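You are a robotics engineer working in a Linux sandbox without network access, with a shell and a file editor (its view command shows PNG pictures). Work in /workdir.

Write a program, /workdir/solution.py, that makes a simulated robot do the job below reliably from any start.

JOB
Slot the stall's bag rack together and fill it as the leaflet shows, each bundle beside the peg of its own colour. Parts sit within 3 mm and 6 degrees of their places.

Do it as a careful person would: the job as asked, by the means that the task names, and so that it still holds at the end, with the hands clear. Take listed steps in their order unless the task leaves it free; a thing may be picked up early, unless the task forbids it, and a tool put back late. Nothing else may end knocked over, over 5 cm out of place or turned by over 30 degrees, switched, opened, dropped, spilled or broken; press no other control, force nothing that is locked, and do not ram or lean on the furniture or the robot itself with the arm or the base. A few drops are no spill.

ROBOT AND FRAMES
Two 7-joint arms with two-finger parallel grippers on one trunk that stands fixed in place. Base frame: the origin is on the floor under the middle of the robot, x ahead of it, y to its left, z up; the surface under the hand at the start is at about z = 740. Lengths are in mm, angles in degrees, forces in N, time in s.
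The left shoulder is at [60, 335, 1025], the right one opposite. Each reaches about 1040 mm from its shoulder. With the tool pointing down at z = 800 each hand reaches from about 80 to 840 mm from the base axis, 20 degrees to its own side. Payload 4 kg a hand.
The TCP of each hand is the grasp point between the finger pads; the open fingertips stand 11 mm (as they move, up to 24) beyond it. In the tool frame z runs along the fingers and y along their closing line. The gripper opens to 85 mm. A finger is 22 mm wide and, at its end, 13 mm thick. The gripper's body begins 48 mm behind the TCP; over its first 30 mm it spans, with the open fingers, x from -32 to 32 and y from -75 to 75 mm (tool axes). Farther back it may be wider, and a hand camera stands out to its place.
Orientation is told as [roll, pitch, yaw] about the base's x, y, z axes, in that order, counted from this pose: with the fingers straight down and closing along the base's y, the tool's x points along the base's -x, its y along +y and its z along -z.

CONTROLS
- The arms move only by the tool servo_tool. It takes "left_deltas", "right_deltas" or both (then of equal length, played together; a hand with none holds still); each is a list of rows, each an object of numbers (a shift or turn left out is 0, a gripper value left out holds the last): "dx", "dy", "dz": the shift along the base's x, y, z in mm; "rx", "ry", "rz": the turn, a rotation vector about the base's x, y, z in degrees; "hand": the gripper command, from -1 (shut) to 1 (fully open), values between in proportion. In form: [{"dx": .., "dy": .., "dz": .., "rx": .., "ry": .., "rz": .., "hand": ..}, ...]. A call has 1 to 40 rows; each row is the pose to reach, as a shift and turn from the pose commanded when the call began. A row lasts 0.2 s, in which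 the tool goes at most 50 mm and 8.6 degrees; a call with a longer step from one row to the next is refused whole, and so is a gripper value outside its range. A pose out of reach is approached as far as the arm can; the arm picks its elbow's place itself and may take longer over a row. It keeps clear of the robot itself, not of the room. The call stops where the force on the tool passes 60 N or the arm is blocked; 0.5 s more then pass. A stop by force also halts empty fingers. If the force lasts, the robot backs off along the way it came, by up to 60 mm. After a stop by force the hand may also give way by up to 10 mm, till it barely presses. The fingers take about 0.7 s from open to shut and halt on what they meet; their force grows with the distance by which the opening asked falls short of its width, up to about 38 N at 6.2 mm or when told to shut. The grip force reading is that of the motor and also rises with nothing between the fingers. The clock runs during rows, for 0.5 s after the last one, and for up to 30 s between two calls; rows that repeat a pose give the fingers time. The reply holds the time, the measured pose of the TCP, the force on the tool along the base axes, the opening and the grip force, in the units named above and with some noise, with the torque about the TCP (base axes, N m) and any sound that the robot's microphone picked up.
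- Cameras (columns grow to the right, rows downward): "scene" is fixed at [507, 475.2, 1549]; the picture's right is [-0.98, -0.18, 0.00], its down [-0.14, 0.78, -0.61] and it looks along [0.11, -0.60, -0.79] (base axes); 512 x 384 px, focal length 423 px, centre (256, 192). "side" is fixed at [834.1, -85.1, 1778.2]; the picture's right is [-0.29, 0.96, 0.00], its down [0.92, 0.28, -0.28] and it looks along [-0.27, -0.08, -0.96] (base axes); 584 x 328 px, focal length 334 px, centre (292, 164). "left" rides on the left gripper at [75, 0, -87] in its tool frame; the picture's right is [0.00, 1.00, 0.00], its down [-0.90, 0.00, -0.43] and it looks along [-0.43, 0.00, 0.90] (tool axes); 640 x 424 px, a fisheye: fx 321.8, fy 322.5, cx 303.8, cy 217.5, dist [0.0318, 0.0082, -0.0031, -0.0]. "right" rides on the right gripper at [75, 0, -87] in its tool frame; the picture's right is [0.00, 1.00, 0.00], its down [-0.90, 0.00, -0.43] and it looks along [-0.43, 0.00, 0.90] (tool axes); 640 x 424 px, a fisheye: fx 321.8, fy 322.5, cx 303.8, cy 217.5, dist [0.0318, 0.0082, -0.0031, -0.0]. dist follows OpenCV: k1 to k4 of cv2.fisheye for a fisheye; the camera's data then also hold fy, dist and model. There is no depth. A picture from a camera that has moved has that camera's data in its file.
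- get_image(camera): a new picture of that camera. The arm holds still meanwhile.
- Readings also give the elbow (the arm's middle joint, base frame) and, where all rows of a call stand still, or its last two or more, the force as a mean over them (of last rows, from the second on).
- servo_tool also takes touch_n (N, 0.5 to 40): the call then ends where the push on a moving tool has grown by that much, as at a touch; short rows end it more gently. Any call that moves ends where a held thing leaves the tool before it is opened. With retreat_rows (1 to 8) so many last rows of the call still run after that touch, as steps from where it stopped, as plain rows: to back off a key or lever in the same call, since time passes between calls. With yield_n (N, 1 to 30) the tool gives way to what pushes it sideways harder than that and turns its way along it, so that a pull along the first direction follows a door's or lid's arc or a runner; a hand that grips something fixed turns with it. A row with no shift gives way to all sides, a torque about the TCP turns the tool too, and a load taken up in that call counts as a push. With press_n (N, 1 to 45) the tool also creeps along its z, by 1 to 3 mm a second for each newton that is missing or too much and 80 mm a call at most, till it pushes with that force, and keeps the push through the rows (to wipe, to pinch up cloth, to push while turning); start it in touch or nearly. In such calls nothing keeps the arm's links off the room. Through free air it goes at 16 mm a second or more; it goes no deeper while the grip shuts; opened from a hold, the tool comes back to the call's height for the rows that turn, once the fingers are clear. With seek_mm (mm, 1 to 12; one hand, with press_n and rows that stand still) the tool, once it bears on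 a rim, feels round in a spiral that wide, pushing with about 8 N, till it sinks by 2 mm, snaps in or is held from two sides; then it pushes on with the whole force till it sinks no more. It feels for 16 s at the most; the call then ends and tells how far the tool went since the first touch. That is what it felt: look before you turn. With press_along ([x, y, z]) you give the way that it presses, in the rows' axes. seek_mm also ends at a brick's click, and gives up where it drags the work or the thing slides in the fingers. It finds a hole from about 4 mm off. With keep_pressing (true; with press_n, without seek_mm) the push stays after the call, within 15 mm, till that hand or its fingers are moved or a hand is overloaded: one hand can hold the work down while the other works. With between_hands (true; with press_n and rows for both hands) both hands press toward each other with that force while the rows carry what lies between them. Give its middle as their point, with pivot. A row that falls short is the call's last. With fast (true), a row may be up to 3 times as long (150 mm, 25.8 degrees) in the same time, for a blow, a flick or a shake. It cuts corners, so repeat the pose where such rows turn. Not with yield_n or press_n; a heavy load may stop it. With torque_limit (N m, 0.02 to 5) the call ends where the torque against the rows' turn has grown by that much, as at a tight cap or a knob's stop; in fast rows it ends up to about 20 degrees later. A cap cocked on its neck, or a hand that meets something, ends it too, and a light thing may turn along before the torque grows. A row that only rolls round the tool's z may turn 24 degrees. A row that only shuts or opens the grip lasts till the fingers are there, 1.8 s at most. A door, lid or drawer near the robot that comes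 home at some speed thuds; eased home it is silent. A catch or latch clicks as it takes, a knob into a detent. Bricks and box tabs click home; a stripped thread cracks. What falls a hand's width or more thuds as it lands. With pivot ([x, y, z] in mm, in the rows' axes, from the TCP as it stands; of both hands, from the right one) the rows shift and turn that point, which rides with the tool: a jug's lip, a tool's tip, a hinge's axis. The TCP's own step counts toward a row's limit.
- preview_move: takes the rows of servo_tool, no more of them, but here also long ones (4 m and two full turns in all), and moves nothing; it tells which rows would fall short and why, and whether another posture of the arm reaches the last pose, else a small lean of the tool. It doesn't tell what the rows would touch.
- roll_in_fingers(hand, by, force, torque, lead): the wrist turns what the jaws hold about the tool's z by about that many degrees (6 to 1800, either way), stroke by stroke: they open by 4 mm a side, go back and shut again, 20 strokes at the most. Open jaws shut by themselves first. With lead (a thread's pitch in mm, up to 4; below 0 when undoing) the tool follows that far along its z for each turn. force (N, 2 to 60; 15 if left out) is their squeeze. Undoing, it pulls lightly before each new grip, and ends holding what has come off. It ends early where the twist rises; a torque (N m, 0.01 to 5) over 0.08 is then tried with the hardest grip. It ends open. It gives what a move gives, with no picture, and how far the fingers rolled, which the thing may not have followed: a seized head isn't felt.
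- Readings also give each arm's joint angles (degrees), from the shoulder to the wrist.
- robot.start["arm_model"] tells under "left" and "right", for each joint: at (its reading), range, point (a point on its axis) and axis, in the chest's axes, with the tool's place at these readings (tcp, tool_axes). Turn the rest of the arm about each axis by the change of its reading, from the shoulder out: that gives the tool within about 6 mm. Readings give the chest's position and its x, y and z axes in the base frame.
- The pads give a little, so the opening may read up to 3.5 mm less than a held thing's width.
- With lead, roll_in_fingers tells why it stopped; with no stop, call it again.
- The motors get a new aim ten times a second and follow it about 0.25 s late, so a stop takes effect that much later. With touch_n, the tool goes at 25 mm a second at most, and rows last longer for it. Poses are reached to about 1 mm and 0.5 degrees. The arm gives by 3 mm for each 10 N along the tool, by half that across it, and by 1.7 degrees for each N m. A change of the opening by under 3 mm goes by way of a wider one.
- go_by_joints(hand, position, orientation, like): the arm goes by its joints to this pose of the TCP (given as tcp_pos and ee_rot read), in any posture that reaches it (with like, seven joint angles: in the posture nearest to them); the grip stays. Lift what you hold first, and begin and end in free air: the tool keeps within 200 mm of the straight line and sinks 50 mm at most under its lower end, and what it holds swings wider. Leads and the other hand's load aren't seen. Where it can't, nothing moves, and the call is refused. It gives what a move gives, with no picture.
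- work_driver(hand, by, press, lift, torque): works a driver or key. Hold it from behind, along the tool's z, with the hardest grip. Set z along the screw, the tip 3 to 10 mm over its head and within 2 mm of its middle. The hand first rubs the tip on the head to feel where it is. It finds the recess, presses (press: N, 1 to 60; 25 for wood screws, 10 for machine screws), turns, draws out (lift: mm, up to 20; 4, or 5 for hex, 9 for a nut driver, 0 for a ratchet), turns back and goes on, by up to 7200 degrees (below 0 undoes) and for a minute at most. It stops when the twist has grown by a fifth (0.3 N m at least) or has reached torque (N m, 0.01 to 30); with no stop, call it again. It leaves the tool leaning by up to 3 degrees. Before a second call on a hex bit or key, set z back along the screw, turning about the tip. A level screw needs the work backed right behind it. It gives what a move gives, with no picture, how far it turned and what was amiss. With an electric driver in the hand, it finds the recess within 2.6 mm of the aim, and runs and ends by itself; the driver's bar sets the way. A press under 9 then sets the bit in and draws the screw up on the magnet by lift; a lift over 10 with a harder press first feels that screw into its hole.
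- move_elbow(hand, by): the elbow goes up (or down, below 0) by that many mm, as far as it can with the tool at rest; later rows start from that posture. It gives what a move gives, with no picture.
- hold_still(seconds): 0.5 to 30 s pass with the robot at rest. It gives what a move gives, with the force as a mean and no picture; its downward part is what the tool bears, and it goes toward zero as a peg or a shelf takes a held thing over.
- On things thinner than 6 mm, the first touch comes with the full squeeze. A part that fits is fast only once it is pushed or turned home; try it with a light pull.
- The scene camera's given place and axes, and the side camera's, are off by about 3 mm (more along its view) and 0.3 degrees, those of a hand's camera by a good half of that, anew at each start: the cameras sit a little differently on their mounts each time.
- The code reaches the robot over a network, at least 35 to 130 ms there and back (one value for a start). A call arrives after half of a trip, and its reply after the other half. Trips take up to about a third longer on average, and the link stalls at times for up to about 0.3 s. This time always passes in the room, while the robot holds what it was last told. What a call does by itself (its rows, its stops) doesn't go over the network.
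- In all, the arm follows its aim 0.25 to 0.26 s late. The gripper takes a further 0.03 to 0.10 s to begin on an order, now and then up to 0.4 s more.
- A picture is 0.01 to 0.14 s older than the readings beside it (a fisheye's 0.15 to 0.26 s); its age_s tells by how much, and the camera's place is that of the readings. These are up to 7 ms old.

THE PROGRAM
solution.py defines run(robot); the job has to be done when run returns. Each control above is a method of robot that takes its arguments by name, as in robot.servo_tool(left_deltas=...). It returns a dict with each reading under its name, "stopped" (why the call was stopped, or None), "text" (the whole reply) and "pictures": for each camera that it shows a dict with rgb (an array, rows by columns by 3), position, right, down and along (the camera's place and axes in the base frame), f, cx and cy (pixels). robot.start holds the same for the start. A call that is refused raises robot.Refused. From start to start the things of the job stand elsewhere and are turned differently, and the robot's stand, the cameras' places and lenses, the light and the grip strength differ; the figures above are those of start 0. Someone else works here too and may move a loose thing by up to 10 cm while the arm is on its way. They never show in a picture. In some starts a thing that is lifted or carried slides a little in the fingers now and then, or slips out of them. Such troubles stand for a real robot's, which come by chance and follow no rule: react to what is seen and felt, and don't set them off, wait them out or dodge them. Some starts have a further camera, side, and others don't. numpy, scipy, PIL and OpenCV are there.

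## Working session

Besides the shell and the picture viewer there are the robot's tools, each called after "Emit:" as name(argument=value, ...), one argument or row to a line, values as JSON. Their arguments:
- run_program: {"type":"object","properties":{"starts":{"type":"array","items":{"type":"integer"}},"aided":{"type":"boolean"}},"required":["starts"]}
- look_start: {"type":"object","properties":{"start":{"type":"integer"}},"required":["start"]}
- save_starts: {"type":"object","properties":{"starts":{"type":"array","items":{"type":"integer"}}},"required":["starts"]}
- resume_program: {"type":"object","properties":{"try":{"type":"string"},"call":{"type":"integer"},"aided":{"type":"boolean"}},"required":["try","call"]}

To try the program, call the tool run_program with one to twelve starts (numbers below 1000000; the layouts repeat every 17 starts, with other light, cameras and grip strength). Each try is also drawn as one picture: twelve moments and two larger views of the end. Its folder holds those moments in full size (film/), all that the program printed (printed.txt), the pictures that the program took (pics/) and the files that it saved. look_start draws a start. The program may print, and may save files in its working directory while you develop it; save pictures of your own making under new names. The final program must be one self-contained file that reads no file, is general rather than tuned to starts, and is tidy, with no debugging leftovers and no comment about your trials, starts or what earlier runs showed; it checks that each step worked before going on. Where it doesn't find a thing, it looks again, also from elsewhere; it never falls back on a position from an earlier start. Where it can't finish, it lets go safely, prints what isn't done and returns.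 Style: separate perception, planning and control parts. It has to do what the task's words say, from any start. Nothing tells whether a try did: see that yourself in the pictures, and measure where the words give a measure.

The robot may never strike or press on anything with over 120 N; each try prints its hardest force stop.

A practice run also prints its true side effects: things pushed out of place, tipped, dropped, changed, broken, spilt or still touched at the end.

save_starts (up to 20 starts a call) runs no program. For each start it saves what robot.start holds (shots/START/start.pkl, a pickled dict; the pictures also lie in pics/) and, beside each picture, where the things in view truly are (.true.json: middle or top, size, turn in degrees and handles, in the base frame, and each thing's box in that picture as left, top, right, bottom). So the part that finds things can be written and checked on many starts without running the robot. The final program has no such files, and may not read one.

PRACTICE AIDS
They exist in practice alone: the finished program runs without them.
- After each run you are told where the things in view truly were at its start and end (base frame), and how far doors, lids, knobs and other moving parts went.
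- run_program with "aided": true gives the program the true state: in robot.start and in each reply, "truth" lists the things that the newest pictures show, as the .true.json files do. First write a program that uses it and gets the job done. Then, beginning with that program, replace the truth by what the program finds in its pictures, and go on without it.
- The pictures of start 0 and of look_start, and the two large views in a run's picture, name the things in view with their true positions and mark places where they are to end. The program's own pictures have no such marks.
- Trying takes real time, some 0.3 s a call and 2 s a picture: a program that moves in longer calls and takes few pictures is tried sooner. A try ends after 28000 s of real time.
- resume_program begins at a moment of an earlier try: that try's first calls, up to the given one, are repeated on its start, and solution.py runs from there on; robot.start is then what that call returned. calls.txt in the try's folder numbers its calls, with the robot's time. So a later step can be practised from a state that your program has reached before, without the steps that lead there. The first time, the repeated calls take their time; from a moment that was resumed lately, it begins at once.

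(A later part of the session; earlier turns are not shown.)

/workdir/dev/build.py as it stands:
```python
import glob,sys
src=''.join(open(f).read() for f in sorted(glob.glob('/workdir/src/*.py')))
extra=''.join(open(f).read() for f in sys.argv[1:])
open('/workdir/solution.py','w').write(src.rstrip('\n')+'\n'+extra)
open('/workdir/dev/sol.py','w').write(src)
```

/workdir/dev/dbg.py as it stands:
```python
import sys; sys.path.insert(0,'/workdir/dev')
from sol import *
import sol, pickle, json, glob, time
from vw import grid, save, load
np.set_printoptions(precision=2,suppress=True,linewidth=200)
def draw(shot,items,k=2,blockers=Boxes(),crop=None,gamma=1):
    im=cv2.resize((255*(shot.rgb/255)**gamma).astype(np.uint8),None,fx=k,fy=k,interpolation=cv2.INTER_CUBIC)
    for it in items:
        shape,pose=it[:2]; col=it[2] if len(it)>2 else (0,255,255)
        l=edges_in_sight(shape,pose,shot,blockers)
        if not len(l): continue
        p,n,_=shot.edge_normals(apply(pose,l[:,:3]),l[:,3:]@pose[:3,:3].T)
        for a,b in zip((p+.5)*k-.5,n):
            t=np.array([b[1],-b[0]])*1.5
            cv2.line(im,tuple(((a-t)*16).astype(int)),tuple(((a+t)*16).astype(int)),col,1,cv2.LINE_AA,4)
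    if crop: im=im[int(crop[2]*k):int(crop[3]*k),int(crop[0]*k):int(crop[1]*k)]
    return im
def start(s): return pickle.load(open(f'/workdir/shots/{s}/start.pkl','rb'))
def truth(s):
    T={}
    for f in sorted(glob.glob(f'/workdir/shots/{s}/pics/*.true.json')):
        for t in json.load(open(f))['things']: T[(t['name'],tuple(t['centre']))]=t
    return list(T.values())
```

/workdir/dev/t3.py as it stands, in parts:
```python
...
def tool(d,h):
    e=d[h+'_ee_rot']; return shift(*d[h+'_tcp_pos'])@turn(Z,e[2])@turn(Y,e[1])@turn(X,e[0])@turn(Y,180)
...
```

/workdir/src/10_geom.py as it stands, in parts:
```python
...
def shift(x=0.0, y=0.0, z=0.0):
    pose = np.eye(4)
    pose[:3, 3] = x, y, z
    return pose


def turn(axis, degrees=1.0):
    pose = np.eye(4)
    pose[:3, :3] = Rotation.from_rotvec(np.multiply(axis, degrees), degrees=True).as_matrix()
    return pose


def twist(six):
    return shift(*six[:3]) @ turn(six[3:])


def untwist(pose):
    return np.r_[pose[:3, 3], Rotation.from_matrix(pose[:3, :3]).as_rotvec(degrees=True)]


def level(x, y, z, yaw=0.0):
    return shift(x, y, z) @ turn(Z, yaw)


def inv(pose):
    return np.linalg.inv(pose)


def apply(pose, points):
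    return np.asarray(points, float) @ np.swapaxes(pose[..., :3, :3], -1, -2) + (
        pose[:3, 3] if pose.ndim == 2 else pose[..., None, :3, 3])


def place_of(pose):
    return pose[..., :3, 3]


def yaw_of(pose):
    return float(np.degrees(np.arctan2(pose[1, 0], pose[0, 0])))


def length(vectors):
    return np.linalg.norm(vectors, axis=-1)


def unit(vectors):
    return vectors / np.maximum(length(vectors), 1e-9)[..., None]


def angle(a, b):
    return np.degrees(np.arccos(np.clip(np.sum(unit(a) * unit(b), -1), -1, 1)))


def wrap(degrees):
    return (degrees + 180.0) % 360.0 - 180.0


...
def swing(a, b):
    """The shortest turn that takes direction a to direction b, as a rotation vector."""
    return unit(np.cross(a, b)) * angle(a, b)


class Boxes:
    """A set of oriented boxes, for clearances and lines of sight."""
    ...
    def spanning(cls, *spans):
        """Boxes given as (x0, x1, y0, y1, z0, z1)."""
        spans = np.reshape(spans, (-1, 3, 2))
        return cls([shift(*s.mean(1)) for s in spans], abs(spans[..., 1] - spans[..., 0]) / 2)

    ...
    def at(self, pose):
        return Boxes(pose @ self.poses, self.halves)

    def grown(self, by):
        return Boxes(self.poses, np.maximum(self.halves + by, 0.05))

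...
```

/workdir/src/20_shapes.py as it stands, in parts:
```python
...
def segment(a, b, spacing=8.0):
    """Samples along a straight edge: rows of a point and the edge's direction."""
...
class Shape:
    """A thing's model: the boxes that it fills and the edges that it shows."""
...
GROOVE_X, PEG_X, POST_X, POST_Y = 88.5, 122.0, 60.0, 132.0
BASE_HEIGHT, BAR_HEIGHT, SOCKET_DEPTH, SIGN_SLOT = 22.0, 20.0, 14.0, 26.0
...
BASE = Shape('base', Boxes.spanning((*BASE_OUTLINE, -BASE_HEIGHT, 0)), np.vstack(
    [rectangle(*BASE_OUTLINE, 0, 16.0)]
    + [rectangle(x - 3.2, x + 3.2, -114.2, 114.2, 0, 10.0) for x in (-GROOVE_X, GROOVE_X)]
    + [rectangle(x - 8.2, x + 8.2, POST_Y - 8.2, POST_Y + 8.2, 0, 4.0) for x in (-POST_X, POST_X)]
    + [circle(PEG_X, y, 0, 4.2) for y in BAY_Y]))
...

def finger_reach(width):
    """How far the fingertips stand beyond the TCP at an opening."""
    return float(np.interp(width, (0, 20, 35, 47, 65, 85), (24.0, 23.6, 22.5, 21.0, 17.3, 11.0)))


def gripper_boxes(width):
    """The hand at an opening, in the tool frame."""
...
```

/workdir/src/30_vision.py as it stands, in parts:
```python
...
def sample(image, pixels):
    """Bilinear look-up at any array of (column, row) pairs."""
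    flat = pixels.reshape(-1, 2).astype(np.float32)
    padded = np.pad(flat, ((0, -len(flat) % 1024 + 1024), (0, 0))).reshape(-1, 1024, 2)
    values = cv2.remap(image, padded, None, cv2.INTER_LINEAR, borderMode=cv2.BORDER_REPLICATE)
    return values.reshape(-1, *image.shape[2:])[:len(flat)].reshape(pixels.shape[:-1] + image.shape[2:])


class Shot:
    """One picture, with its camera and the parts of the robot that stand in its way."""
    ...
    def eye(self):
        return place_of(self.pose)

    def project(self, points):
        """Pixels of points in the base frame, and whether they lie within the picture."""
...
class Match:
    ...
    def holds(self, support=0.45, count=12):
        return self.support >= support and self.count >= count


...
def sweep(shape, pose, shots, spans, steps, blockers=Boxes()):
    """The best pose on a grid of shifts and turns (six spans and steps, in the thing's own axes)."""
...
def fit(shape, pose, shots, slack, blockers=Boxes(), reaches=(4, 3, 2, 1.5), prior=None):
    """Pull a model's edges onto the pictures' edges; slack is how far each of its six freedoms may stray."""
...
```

```bash
cd /workdir; python3 - <<'E'
s=open('src/20_shapes.py').read()
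s=s.replace('''def finger_reach(width):''','''# The edges of the open finger pads in the tool frame, by which a hand's camera is located on its mount.
PADS = Shape('pads', Boxes.spanning((0, 1, 0, 1, -301, -300)), np.vstack([
    segment(np.multiply(a, (1, side, 1)), np.multiply(b, (1, side, 1)), spacing)
    for side in (-1, 1) for a, b, spacing in (
        ((11, 42.9, -24), (11, 42.9, 8), 3), ((11, 49.6, -24), (11, 49.6, 8), 3),
        ((11, 42.9, 10.2), (11, 49.6, 10.2), 1.2), ((11, 42.9, -26.7), (11, 49.6, -26.7), 1.2),
        ((9, 42.6, 10.2), (-8, 42.6, 10.2), 2), ((-10.1, 42.6, -22), (-10.1, 42.6, 6), 3))]))
CAMERA_MOUNT = shift(75, 0, -87) @ turn(Y, -25.5) @ turn(Z, 90)
DOWN = turn(Y, 180)                                   # the tool's axes with the fingers straight down


def finger_reach(width):''')
open('src/20_shapes.py','w').write(s)
E
cat > src/35_find.py <<'E'

def camera_mount(picture, tool):
    """Where the hand's camera sits in the tool frame, from the open finger pads in its picture."""
    shot = Shot(picture)
    shot.pose = tool @ CAMERA_MOUNT
    pose = sweep(PADS, tool, [shot], (4.5, 4.5, 4.5, 0, 0, 0), (0.5, 0.5, 0.75, 1, 1, 1))
    match = fit(PADS, pose, [shot], np.array([4, 4, 4, 0.4, 0.4, 0.4]), reaches=(3, 2, 1.5), prior=tool)
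    return inv(match.pose) @ shot.pose if match.holds(0.4) else None


class Plan:
    """A level grid over part of the table, onto which pictures are projected as if seen from straight above."""

    def __init__(self, x0, x1, y0, y1, cell):
        self.cell, self.origin = cell, np.array([x0, y0])
        self.xy = np.stack(np.meshgrid(np.arange(x0, x1, cell), np.arange(y0, y1, cell)), -1)

    def points(self, z):
        return np.dstack([self.xy, np.full(self.xy.shape[:2], z)])

    def view(self, shot, z, image=None):
        pixels, inside = shot.project(self.points(z))
        return sample(shot.rgb if image is None else image, pixels), inside

    def peaks(self, scores, count, apart):
        """Indices of the highest local maxima that are at least some mm apart."""
        size = 2 * int(apart / self.cell) + 1
        rows, columns = np.nonzero(scores >= cv2.dilate(scores.astype(np.float32), np.ones((size, size), np.uint8)))
        order = np.argsort(-scores[rows, columns])[:count]
        return list(zip(rows[order], columns[order]))

    def stamp(self, outlines, yaw, radius):
        """A square mask of polygons, turned by yaw about its middle."""
        half = int(radius / self.cell)
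        mask = np.zeros((2 * half + 1, 2 * half + 1), np.uint8)
        for outline in outlines:
            corners = (np.asarray(outline) @ turn(Z, yaw)[:2, :2].T / self.cell + half) * 16
            cv2.fillPoly(mask, [np.round(corners).astype(np.int32)], 255, cv2.LINE_AA, 4)
        return mask.astype(np.float32) / max(1.0, float(mask.sum()))


def quad(x, y, half_x, half_y):
    return [(x - half_x, y - half_y), (x + half_x, y - half_y), (x + half_x, y + half_y), (x - half_x, y + half_y)]


def find_base(shots, table):
    """The rack's frame, from the base's dark grooves and holes."""
    plan, z = Plan(150, 950, -550, 550, 3.0), table + BASE_HEIGHT
    dark, seen = np.zeros(plan.xy.shape[:2], np.float32), 0.5
    for shot in shots:
        colours, inside = plan.view(shot, z)
        red = colours[..., 0]
        around = cv2.morphologyEx(red, cv2.MORPH_CLOSE, np.ones((7, 7), np.uint8))
        dark += np.clip(1 - (red + 10) / (around + 10), 0, 0.4) * inside
        seen = seen + inside
    dark /= seen
    grooves = [[quad(x, 0, 3, 112)] for x in (-GROOVE_X, GROOVE_X)]
    floor = [quad(0, 0, 75, 110)]
    yaws = np.arange(0, 180, 2.0)
    scores = np.array([np.minimum(*(cv2.filter2D(dark, -1, plan.stamp(g, yaw, 150)) for g in grooves))
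                       - cv2.filter2D(dark, -1, plan.stamp(floor, yaw, 150)) for yaw in yaws])
    matches = []
    for cell in plan.peaks(scores.max(0), 2, 60):
        for half_turn in (0, 180):
            pose = level(*plan.xy[cell], z, yaws[scores[(..., *cell)].argmax()] + half_turn)
            pose = sweep(BASE, pose, shots, (4, 10, 0, 0, 0, 2), (2, 2, 1, 1, 1, 1))
            matches.append(fit(BASE, pose, shots, np.array([10, 10, 0.5, 0, 0, 3])))
    best = max(matches, key=lambda match: match.support)
    return best if best.holds(0.4, 60) else None

E
cat > src/50_reach.py <<'E'

# ======================================================================================================
# Planning: reach and paths
# ======================================================================================================

class Arm:
    """What one arm can reach, judged with its elbow up."""

    def __init__(self, side, model, chest):
        joints = np.array(model['point'], float) + chest
        self.side, self.sign = side, 1.0 if side == 'left' else -1.0
        self.shoulder = np.r_[joints[0, :2], joints[1, 2]]
        self.upper, self.fore = length(joints[3] - joints[1]), length(joints[5] - joints[3])
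        self.hand = length(np.array(model['tcp']) + chest - joints[5])

    def posture(self, tools):
        """For tool poses: the wrist's place, its bend, and the hand's spin from the middle of its range."""
        fingers = tools[..., :3, 2]
        wrist = place_of(tools) - self.hand * fingers
        span = np.minimum(length(wrist - self.shoulder), self.upper + self.fore - 1e-3)[..., None]
        out = unit(wrist - self.shoulder)
        up = unit(Z - out * out[..., 2:])
        along = (self.upper ** 2 - self.fore ** 2 + span ** 2) / (2 * span)
        forearm = (span - along) * out - np.sqrt(np.maximum(self.upper ** 2 - along ** 2, 0)) * up
        hinge = -unit(np.cross(forearm, fingers))
        closing = tools[..., :3, 1]
        spin = np.degrees(np.arctan2(np.sum(np.cross(closing, hinge) * fingers, -1), np.sum(closing * hinge, -1)))
        return wrist, angle(forearm, fingers), spin

    def margin(self, tools):
        """How far tool poses lie inside the arm's range, in mm of reach or their like; negative if outside."""
        wrist, bend, spin = self.posture(tools)
        span = length(wrist - self.shoulder)
        return np.min([self.upper + self.fore - 3 - span, span - 270, 3 * (112 - bend), 3 * (bend - 12),
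                       2 * (165 - abs(spin)), wrist[..., 0] - 200], 0)

    def yaw_and_lean(self, tool, spin=None):
        """A tool pose as a yaw, counted on through the last joint's range, and a lean from the vertical."""
        lean = swing(-Z, tool[:3, 2])
        yaw = yaw_of(turn(-lean) @ tool @ DOWN)
        wrist, _, usual = self.posture(tool)
        out = wrist - self.shoulder
        near = 180 + np.degrees(np.arctan2(out[1], out[0])) + (usual if spin is None else spin)
        return near + wrap(yaw - near), lean

    def between(self, start, goal, shares, spin=None):
        """Tool poses on the way from start to goal, turning the way round that the last joint allows."""
        (yaw0, lean0), (yaw1, lean1) = self.yaw_and_lean(start, spin), self.yaw_and_lean(goal)
        if angle(start[:3, 1], goal[:3, 1]) < 12 and spin is None:
            yaw1 = yaw0 + wrap(yaw1 - yaw0)
        shares = np.asarray(shares, float)[:, None]
        turns = (Rotation.from_rotvec(lean0 + shares * (lean1 - lean0), degrees=True)
                 * Rotation.from_rotvec((yaw0 + shares * (yaw1 - yaw0)) * Z, degrees=True))
        poses = np.tile(np.eye(4), (len(shares), 1, 1))
        poses[:, :3, :3] = turns.as_matrix() @ DOWN[:3, :3]
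        poses[:, :3, 3] = place_of(start) + shares * (place_of(goal) - place_of(start))
        return poses


def turned_between(poses):
    steps = poses[1:, :3, :3] @ poses[:-1, :3, :3].transpose(0, 2, 1)
    return np.degrees(Rotation.from_matrix(steps).magnitude())


def resample(poses, mm, degrees):
    """Rows along a finely sampled path, none longer than mm or degrees, eased in and out."""
    effort = np.maximum(length(np.diff(place_of(poses), axis=0)) / mm, turned_between(poses) / degrees)
    effort = np.r_[0, np.cumsum(effort + 1e-9)]
    total = effort[-1]
    if total <= 2.5:
        marks = np.linspace(0, total, int(np.ceil(total)) + 1)[1:]
    else:
        marks = np.r_[np.linspace(0.5, total - 0.5, int(np.ceil(total - 1)) + 1), total]
    rows = []
    for mark in marks:
        i = int(np.clip(np.searchsorted(effort, mark), 1, len(effort) - 1))
        share = (mark - effort[i - 1]) / (effort[i] - effort[i - 1])
        rows.append(poses[i - 1] @ twist(share * untwist(inv(poses[i - 1]) @ poses[i])))
    return np.array(rows)

E
cat > src/60_control.py <<'E'

# ======================================================================================================
# Control
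# ======================================================================================================

class Hand:
    """One hand: its commanded pose, its readings, its camera and its basic moves."""

    def __init__(self, robot, side):
        self.robot, self.side, self.readings = robot, side, robot.start
        self.arm = Arm(side, robot.start['arm_model'][side], np.array(robot.start['chest position']))
        self.aim = self.pose
        self.mount = CAMERA_MOUNT

    def reading(self, name):
        return np.array(self.readings[f'{self.side}_{name}'], float)

    @property
    def pose(self):
        roll, pitch, yaw = self.reading('ee_rot')
        return shift(*self.reading('tcp_pos')) @ turn(Z, yaw) @ turn(Y, pitch) @ turn(X, roll) @ DOWN

    @property
    def width(self):
        return float(self.reading('width'))

    @property
    def spin(self):
        return -self.arm.sign * self.reading('joint angles')[6]

    def boxes(self):
        return gripper_boxes(self.width).at(self.pose)

    def shot_of(self, picture):
        shot = Shot(picture, self.boxes().grown(1.0))
        shot.pose = self.pose @ self.mount
        return shot

    def look(self):
        return self.shot_of(self.robot.get_image(camera=self.side)['pictures'][self.side])

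    def servo(self, poses, opening=None, **options):
        """Play poses as the rows of one call; tells whether the hand got to the last of them."""
        rows = []
        for pose in poses:
            six = np.r_[place_of(pose) - place_of(self.aim), untwist(pose @ inv(self.aim))[3:]]
            rows.append(dict(zip(('dx', 'dy', 'dz', 'rx', 'ry', 'rz'), map(float, six))))
            if opening is not None:
                rows[-1]['hand'] = float(np.clip(opening / 42.5 - 1, -1, 1))
        self.readings = self.robot.servo_tool(**{f'{self.side}_deltas': rows}, **options)
        missed = untwist(inv(poses[-1]) @ self.pose)
        arrived = (not self.readings['stopped'] and 'press_n' not in options
                   and length(missed[:3]) < 5 and length(missed[3:]) < 2)
        self.aim = poses[-1] if arrived else self.pose
        return arrived

    def follow(self, path, mm=42.0, degrees=7.5, opening=None, **options):
        """Follow a finely sampled path from the commanded pose."""
        rows = resample(np.concatenate([self.aim[None], path]), mm, degrees)
        turned = np.cumsum(turned_between(np.concatenate([self.aim[None], rows])))
        calls = int(max(np.ceil(len(rows) / 38), np.ceil(turned[-1] / 140), 1))
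        return all(self.servo([*part, part[-1]], opening, **options) for part in np.array_split(rows, calls))

    def go(self, goal, **options):
        return self.follow(self.arm.between(self.aim, goal, np.linspace(0, 1, 31)[1:], self.spin), **options)

    def grip(self, opening):
        self.servo([self.aim] * 2, opening)

E
cat > dev/run_survey.py <<'E'

import pickle
def run(robot):
    hands={s:Hand(robot,s) for s in('left','right')}
    P=robot.start['pictures']
    for s,h in hands.items():
        m=camera_mount(P[s],h.pose); print(s,None if m is None else untwist(inv(CAMERA_MOUNT)@m)); h.mount=m
    log=[('start',robot.start)]
    shots=[hands[s].shot_of(P[s]) for s in hands]+[Shot(P[c]) for c in P if c not in hands]
    m=find_base(shots,740); print(m.support,untwist(m.pose))
    bx,by,_=apply(m.pose,[15,13,0])
    L,R=hands['left'],hands['right']
    def snap(h,x,y,z,yaw,pitch=0):
        T=level(x,y,z,yaw)@turn(Y,pitch)@DOWN
        while h.arm.margin(T)<10 and T[0,3]>400: T=shift(-10)@T
        ok=h.go(T); r=robot.get_image(camera=h.side); log.append((h.side,h.readings,r))
        print(ok,place_of(T),yaw,h.spin,h.arm.posture(T)[1:],h.reading('joint angles'))
    snap(L,bx-80,by+280,960,90)
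    snap(L,bx+100,by+280,960,90)
    snap(L,bx+60,by+230,940,180)
    snap(L,bx,by+280,960,270)
    snap(R,bx,by-60,940,90)
    snap(R,bx-130,by-280,970,90)
    snap(R,bx,by-280,970,90)
    snap(R,bx+130,by-280,970,90)
    snap(R,bx+100,by-280,970,180)
    snap(R,bx+100,by-280,970,270)
    snap(R,bx-80,by-280,970,270)
    pickle.dump(log,open('survey.pkl','wb'))
E
python3 dev/build.py dev/run_survey.py; cat > dev/t4.py <<'E'
from dbg import *
class FakeRobot:
    def __init__(s,d): s.start=dict(d); s.start.setdefault('arm_model',eval(open('/workdir/dev/arm_model0.txt').read()))
if __name__=='__main__':
  for i in range(17):
    d=start(i); r=FakeRobot(d); hands={s:Hand(r,s) for s in('left','right')}; P=d['pictures']
    for s,h in hands.items(): h.mount=camera_mount(P[s],h.pose)
    shots=[hands[s].shot_of(P[s]) for s in hands]+[Shot(P[c]) for c in P if c not in hands]
    t=time.time(); m=find_base(shots,740); t=time.time()-t
    b=[t for t in truth(i) if t['name']=='rack base'][0]
    print(i,round(t,1),round(m.support,2),apply(m.pose,[15.25,13,-11])-b['centre'],round(wrap(yaw_of(m.pose)-b['yaw']),1),d['chest position'],[(round(float(h.spin)),round(float(h.arm.posture(h.pose)[2]))) for h in hands.values()])
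E
python3 dev/t4.py
```

```text
0 8.8 0.74 [-3.21 -0.86  0.73] -0.1 [0.7, 0.8, 1024.9] [(-143, -152), (-140, -171)]
1 5.4 0.83 [-2.22  0.29  0.04] -0.3 [-0.0, -0.2, 1023.8] [(-148, -175), (141, 162)]
2 6.2 0.86 [-1.   -2.73  0.11] 0.3 [0.2, 0.3, 1025.2] [(-142, -155), (-142, -165)]
3 6.6 0.71 [-2.6   0.2   0.64] -0.3 [-0.4, 0.9, 1025.3] [(153, 176), (142, 154)]
4 5.0 0.62 [ 0.64 -0.21 -0.59] -0.2 [-0.1, -0.5, 1025.0] [(-143, -166), (139, 150)]
5 5.4 0.65 [-2.79  0.27  0.05] -0.4 [-0.2, 0.8, 1025.3] [(-142, -172), (140, 152)]
6 6.9 0.81 [-1.18 -0.42 -0.6 ] 0.1 [-1.2, 0.4, 1024.3] [(-143, -158), (146, 169)]
7 5.8 0.71 [ 2.96 -0.88  0.76] -0.2 [-0.1, -0.5, 1025.1] [(-148, -166), (-158, 179)]
8 4.8 0.74 [-1.52 -1.17  0.75] -0.1 [-0.3, 0.4, 1025.5] [(-140, -147), (140, 167)]
9 4.9 0.73 [-0.28 -1.17 -0.33] 0.0 [-0.0, 0.3, 1025.3] [(-142, -159), (139, 170)]
10 5.0 0.72 [-1.9   0.28 -0.47] 0.4 [0.2, 0.2, 1024.5] [(-147, -170), (140, 152)]
11 5.8 0.74 [-3.74 -1.3   0.23] 0.1 [-1.0, 1.1, 1025.1] [(-138, -151), (138, 176)]
12 6.9 0.82 [-1.32  0.63  0.73] -0.3 [-0.2, -0.4, 1024.6] [(-142, -154), (134, 173)]
13 6.6 0.84 [-1.02 -0.74  0.06] 0.3 [-0.5, 0.3, 1025.4] [(-139, -153), (150, 174)]
14 6.5 0.73 [-2.17  0.21 -0.57] -0.0 [0.4, 0.2, 1025.0] [(-127, -162), (142, 154)]
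15 5.7 0.67 [-0.52 -1.25  0.68] -0.2 [-0.3, -0.1, 1026.4] [(-156, -169), (138, 150)]
16 5.2 0.74 [ 1.01  0.92 -1.83] 0.0 [-0.5, 0.8, 1025.0] [(-149, -166), (139, 169)]
```

```bash
cd /workdir; ls; ls src dev runs; wc -l src/* dev/*.py; cat src/00_head.py src/10_geom.py src/20_shapes.py
```

```text
dev
pics
runs
shots
solution.py
src
start0
tt.py
v
dev:
arm_model0.txt
ba.py
ba2.py
ba3.py
build.py
dbg.py
lib0.py
run_survey.py
sol.py
t1.py
t2.py
t3.py
t4.py
vw.py

runs:
002_start0
003_start0
004_start0

src:
00_head.py
10_geom.py
20_shapes.py
30_vision.py
35_find.py
50_reach.py
60_control.py
   15 src/00_head.py
  131 src/10_geom.py
  158 src/20_shapes.py
  148 src/30_vision.py
   70 src/35_find.py
   80 src/50_reach.py
   69 src/60_control.py
   64 dev/ba.py
   37 dev/ba2.py
   42 dev/ba3.py
    5 dev/build.py
   23 dev/dbg.py
   31 dev/lib0.py
   29 dev/run_survey.py
  671 dev/sol.py
   18 dev/t1.py
   45 dev/t2.py
   13 dev/t3.py
   11 dev/t4.py
   33 dev/vw.py
 1693 total
"""Assemble the stall's bag rack as its leaflet shows, and fill it.

The leaflet's steps: two slotted sides into the base's grooves, five cross walls onto them, four pegs into
the base, two posts, the sign into the posts, and each bundle beside the peg of its colour.

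Lengths are in mm and angles in degrees; a pose is a 4 x 4 matrix in the robot's base frame.
"""
import itertools
from dataclasses import dataclass, field

import cv2
import numpy as np
from scipy import ndimage
from scipy.spatial.transform import Rotation


# ======================================================================================================
# Geometry
# ======================================================================================================

X, Y, Z = np.eye(3)


def shift(x=0.0, y=0.0, z=0.0):
    pose = np.eye(4)
    pose[:3, 3] = x, y, z
    return pose


def turn(axis, degrees=1.0):
    pose = np.eye(4)
    pose[:3, :3] = Rotation.from_rotvec(np.multiply(axis, degrees), degrees=True).as_matrix()
    return pose


def twist(six):
    return shift(*six[:3]) @ turn(six[3:])


def untwist(pose):
    return np.r_[pose[:3, 3], Rotation.from_matrix(pose[:3, :3]).as_rotvec(degrees=True)]


def level(x, y, z, yaw=0.0):
    return shift(x, y, z) @ turn(Z, yaw)


def inv(pose):
    return np.linalg.inv(pose)


def apply(pose, points):
    return np.asarray(points, float) @ np.swapaxes(pose[..., :3, :3], -1, -2) + (
        pose[:3, 3] if pose.ndim == 2 else pose[..., None, :3, 3])


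def place_of(pose):
    return pose[..., :3, 3]


def yaw_of(pose):
    return float(np.degrees(np.arctan2(pose[1, 0], pose[0, 0])))


def length(vectors):
    return np.linalg.norm(vectors, axis=-1)


def unit(vectors):
    return vectors / np.maximum(length(vectors), 1e-9)[..., None]


def angle(a, b):
    return np.degrees(np.arccos(np.clip(np.sum(unit(a) * unit(b), -1), -1, 1)))


def wrap(degrees):
    return (degrees + 180.0) % 360.0 - 180.0


def distance(a, b):
    return float(length(place_of(a) - place_of(b)))


def swing(a, b):
    """The shortest turn that takes direction a to direction b, as a rotation vector."""
    return unit(np.cross(a, b)) * angle(a, b)


class Boxes:
    """A set of oriented boxes, for clearances and lines of sight."""

    def __init__(self, poses=(), halves=()):
        self.poses = np.reshape(poses, (-1, 4, 4)).astype(float)
        self.halves = np.reshape(halves, (-1, 3)).astype(float)

    @classmethod
    def spanning(cls, *spans):
        """Boxes given as (x0, x1, y0, y1, z0, z1)."""
        spans = np.reshape(spans, (-1, 3, 2))
        return cls([shift(*s.mean(1)) for s in spans], abs(spans[..., 1] - spans[..., 0]) / 2)

    def __add__(self, other):
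        return Boxes(np.concatenate([self.poses, other.poses]), np.concatenate([self.halves, other.halves]))

    def at(self, pose):
        return Boxes(pose @ self.poses, self.halves)

    def grown(self, by):
        return Boxes(self.poses, np.maximum(self.halves + by, 0.05))

    def corners(self):
        signs = np.array(list(itertools.product((-1, 1), repeat=3)))
        return apply(self.poses, signs * self.halves[:, None]).reshape(-1, 3)

    def local(self, points):
        """Points in every box's own axes: points by boxes by 3."""
        return np.einsum('pbi,bij->pbj', points[:, None] - place_of(self.poses), self.poses[:, :3, :3])

    def distances(self, points):
        return length(np.maximum(abs(self.local(points)) - self.halves, 0))

    def hide(self, eye, points):
        """Which of the points cannot be seen from the eye."""
        start = self.local(eye[None])
        ray = self.local(points) - start
        ray = np.where(abs(ray) < 1e-9, 1e-9, ray)
        a, b = (-self.halves - start) / ray, (self.halves - start) / ray
        enter, leave = np.minimum(a, b).max(2), np.maximum(a, b).min(2)
        return ((enter < leave) & (enter < 1) & (enter > 0)).any(1)

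    def gaps(self, poses, others, limit=25.0):
        """Clearance from the other boxes, up to limit, with this set carried to each of the poses."""
        mine = (poses[:, None] @ self.poses).reshape(-1, 4, 4)
        halves = np.tile(self.halves, (len(poses), 1))
        i, j = np.nonzero(others.distances(place_of(mine)) < length(halves)[:, None] + limit)
        axes_a, axes_b = mine[i, :3, :3].transpose(0, 2, 1), others.poses[j, :3, :3].transpose(0, 2, 1)
        crossed = unit(np.cross(axes_a[:, :, None], axes_b[:, None]).reshape(-1, 9, 3) + 1e-7 * axes_a[:, :1])
        axes = np.concatenate([axes_a, axes_b, crossed], 1)
        apart = abs(axes @ (place_of(others.poses[j]) - place_of(mine[i]))[..., None])
        apart -= abs(axes @ mine[i, :3, :3]) @ halves[i, :, None]
        apart -= abs(axes @ others.poses[j, :3, :3]) @ others.halves[j, :, None]
        result = np.full(len(poses), limit)
        np.minimum.at(result, i // len(self.halves), apart[..., 0].max(1, initial=-1e9))
        return result


# ======================================================================================================
# The kit and the gripper
# ======================================================================================================

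def segment(a, b, spacing=8.0):
    """Samples along a straight edge: rows of a point and the edge's direction."""
    a, b = np.asarray(a, float), np.asarray(b, float)
    count = max(2, int(round(length(b - a) / spacing)))
    inset = min(0.35, 2.0 / length(b - a))
    along = np.linspace(inset, 1 - inset, count)[:, None]
    return np.hstack([a + along * (b - a), np.tile(unit(b - a), (count, 1))])


def loop(corners, spacing=8.0):
    return np.vstack([segment(a, b, spacing) for a, b in zip(corners, np.roll(corners, -1, 0))])


def rectangle(x0, x1, y0, y1, z, spacing=8.0):
    return loop([(x0, y0, z), (x1, y0, z), (x1, y1, z), (x0, y1, z)], spacing)


def circle(x, y, z, radius, count=10):
    a = np.arange(count) * 2 * np.pi / count
    return np.c_[x + radius * np.cos(a), y + radius * np.sin(a), z + 0 * a, -np.sin(a), np.cos(a), 0 * a]


def prism(outline, thickness, spacing=8.0):
    """The edges of an outline in the x-z plane that is extruded along y."""
    half = thickness / 2
    faces = [loop([(x, y, z) for x, z in outline], spacing) for y in (-half, half)]
    return np.vstack(faces + [segment((x, -half, z), (x, half, z), 3.0) for x, z in outline])


def notched(width, height, slots=(), slot_width=6.4, depth=0.0):
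    """A plate's outline with slots cut from its top edge (depth > 0) or its bottom edge (depth < 0)."""
    w, h = width / 2, height / 2 * (-1 if depth < 0 else 1)
    outline = [(w, h), (w, -h), (-w, -h), (-w, h)]
    for x in slots:
        x0, x1 = x - slot_width / 2, x + slot_width / 2
        outline += [(x0, h), (x0, h - depth), (x1, h - depth), (x1, h)]
    return outline


class Shape:
    """A thing's model: the boxes that it fills and the edges that it shows."""

    def __init__(self, name, boxes, lines):
        self.name, self.boxes, self.lines = name, boxes, lines
        corners = boxes.corners()
        self.size = corners.max(0) - corners.min(0)

    def edges(self, eye):
        """The edge samples that the thing itself leaves in sight of an eye, given in its own frame."""
        return self.lines[~self.boxes.grown(-0.4).hide(eye, self.lines[:, :3])]


class PegShape(Shape):
    """A round head on a stem; the origin is the middle of the head and the stem points along -z."""
    RADIUS, HALF, STEM_RADIUS, TIP = 9.5, 10.0, 4.0, -24.0

    def __init__(self):
        boxes = Boxes.spanning((-8.5, 8.5, -8.5, 8.5, -self.HALF, self.HALF), (-4, 4, -4, 4, self.TIP, -self.HALF))
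        super().__init__('peg', boxes, np.zeros((0, 6)))
        self.size = np.array([19.0, 19.0, 34.0])

    def edges(self, eye):
        head = self.outline(eye, self.RADIUS, -self.HALF, self.HALF, 1.0)
        stem = self.outline(eye, self.STEM_RADIUS, self.TIP, -self.HALF, 0.5)
        ray = eye - stem[:, :3]
        sight = stem[:, None, :3] + np.linspace(1, 30, 20)[:, None] * unit(ray)[:, None]
        hidden = ((length(sight[..., :2]) < self.RADIUS + 0.5) & (abs(sight[..., 2]) < self.HALF)).any(1)
        return np.vstack([head, stem[~hidden & (stem[:, 2] < -self.HALF - 1)]])

    @staticmethod
    def outline(eye, radius, low, high, bevel):
        toward = np.arctan2(eye[1], eye[0])
        spread = np.arccos(min(1.0, radius / max(length(eye[:2]), 1e-6)))
        rows = []
        for z, outward in ((low, -1), (high, 1)):
            rim = circle(0, 0, z - outward * bevel * 0.4, radius - bevel * 0.4, int(radius * 2))
            facing = rim[:, :2] @ eye[:2] > radius ** 2
            rows.append(rim[facing != ((eye[2] - z) * outward > 0)])
        if spread > 0.3:
            for a in (toward - spread, toward + spread):
                x, y = radius * np.cos(a), radius * np.sin(a)
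                rows.append(segment((x, y, low), (x, y, high), 3.0))
        return np.vstack(rows)


def plate(name, width, thickness, height, **slots):
    boxes = Boxes([np.eye(4)], [(width / 2, thickness / 2, height / 2)])
    return Shape(name, boxes, prism(notched(width, height, **slots), thickness))


COLOURS = ('red', 'green', 'purple', 'orange')        # from the sign's end to the front, as on the leaflet
WALL_Y = (96.0, 48.0, 0.0, -48.0, -96.0)
BAY_Y = (72.0, 24.0, -24.0, -72.0)
GROOVE_X, PEG_X, POST_X, POST_Y = 88.5, 122.0, 60.0, 132.0
BASE_HEIGHT, BAR_HEIGHT, SOCKET_DEPTH, SIGN_SLOT = 22.0, 20.0, 14.0, 26.0
BAR_HOLES = (-130.0, -78.0, -26.0, 26.0)
BAR_POSTS = (78.0, 130.0)

SIDE = plate('side', 228, 6, 68, slots=WALL_Y[::-1], slot_width=7.0, depth=27.0)
WALL = plate('wall', 208, 6, 64, slots=(-GROOVE_X, GROOVE_X), depth=-27.0)
SIGN = plate('sign', 200, 4, 70)
POST = plate('post', 16, 16, 140)
POST.lines = np.vstack([POST.lines] + [segment((-8, y, 70), (8, y, 70), 4.0) for y in (-2.6, 2.6)])
BUNDLE = plate('bundle', 163, 34, 103)
BUNDLE.lines = np.vstack([BUNDLE.lines] + [segment((x, -17, 51.5), (x, 17, 51.5), 3.0) for x in (-15, 15)])
PEG = PegShape()

# The rack's frame lies on the base's top face, midway between the grooves: x toward the pegs, y toward the sign.
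BASE_OUTLINE = (-107.75, 138.25, -126.0, 152.0)
BASE = Shape('base', Boxes.spanning((*BASE_OUTLINE, -BASE_HEIGHT, 0)), np.vstack(
    [rectangle(*BASE_OUTLINE, 0, 16.0)]
    + [rectangle(x - 3.2, x + 3.2, -114.2, 114.2, 0, 10.0) for x in (-GROOVE_X, GROOVE_X)]
    + [rectangle(x - 8.2, x + 8.2, POST_Y - 8.2, POST_Y + 8.2, 0, 4.0) for x in (-POST_X, POST_X)]
    + [circle(PEG_X, y, 0, 4.2) for y in BAY_Y]))
# The bar in which the pegs and posts are kept; its frame lies on its top face with x toward the posts.
BAR = Shape('bar', Boxes.spanning((-156, 156, -20, 20, -BAR_HEIGHT, 0)), np.vstack(
    [rectangle(-156, 156, -20, 20, 0)] + [circle(x, 0, 0, 4.2) for x in BAR_HOLES]))


# The edges of the open finger pads in the tool frame, by which a hand's camera is located on its mount.
PADS = Shape('pads', Boxes.spanning((0, 1, 0, 1, -301, -300)), np.vstack([
    segment(np.multiply(a, (1, side, 1)), np.multiply(b, (1, side, 1)), spacing)
    for side in (-1, 1) for a, b, spacing in (
        ((11, 42.9, -24), (11, 42.9, 8), 3), ((11, 49.6, -24), (11, 49.6, 8), 3),
        ((11, 42.9, 10.2), (11, 49.6, 10.2), 1.2), ((11, 42.9, -26.7), (11, 49.6, -26.7), 1.2),
        ((9, 42.6, 10.2), (-8, 42.6, 10.2), 2), ((-10.1, 42.6, -22), (-10.1, 42.6, 6), 3))]))
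CAMERA_MOUNT = shift(75, 0, -87) @ turn(Y, -25.5) @ turn(Z, 90)
DOWN = turn(Y, 180)                                   # the tool's axes with the fingers straight down


def finger_reach(width):
    """How far the fingertips stand beyond the TCP at an opening."""
    return float(np.interp(width, (0, 20, 35, 47, 65, 85), (24.0, 23.6, 22.5, 21.0, 17.3, 11.0)))


def gripper_boxes(width):
    """The hand at an opening, in the tool frame."""
    y, tip = width / 2, finger_reach(width)
    pairs = [(-11, 11, y, y + 13, tip - 45, tip),                      # finger
             (-13, 13, y + 3, y + 32, tip - 57, tip - 43),             # its lever
             (-19.5, 19.5, min(y + 3, 6), y + 17, -60, tip - 45),      # inner link
             (-15, 15, 57, 75, -95, -36),                              # outer link
             (-30, 30, 20, 40, -100, -62)]
    mirrored = [(x0, x1, -y1, -y0, z0, z1) for x0, x1, y0, y1, z0, z1 in pairs]
    return Boxes.spanning(*pairs, *mirrored,
                          (-30, 30, -24, 24, -100, -49),               # palm
                          (-15, 15, -57, 57, -95, -72),
                          (-38, 38, -38, 38, -310, -100),              # wrist
                          (-54, -29, -17, 17, -122, -82),
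                          (38, 99, -16, 16, -128, -90),                # camera
                          (63, 90, -16, 16, -90, -83),
                          (35, 82, -46, 46, -180, -128))
```

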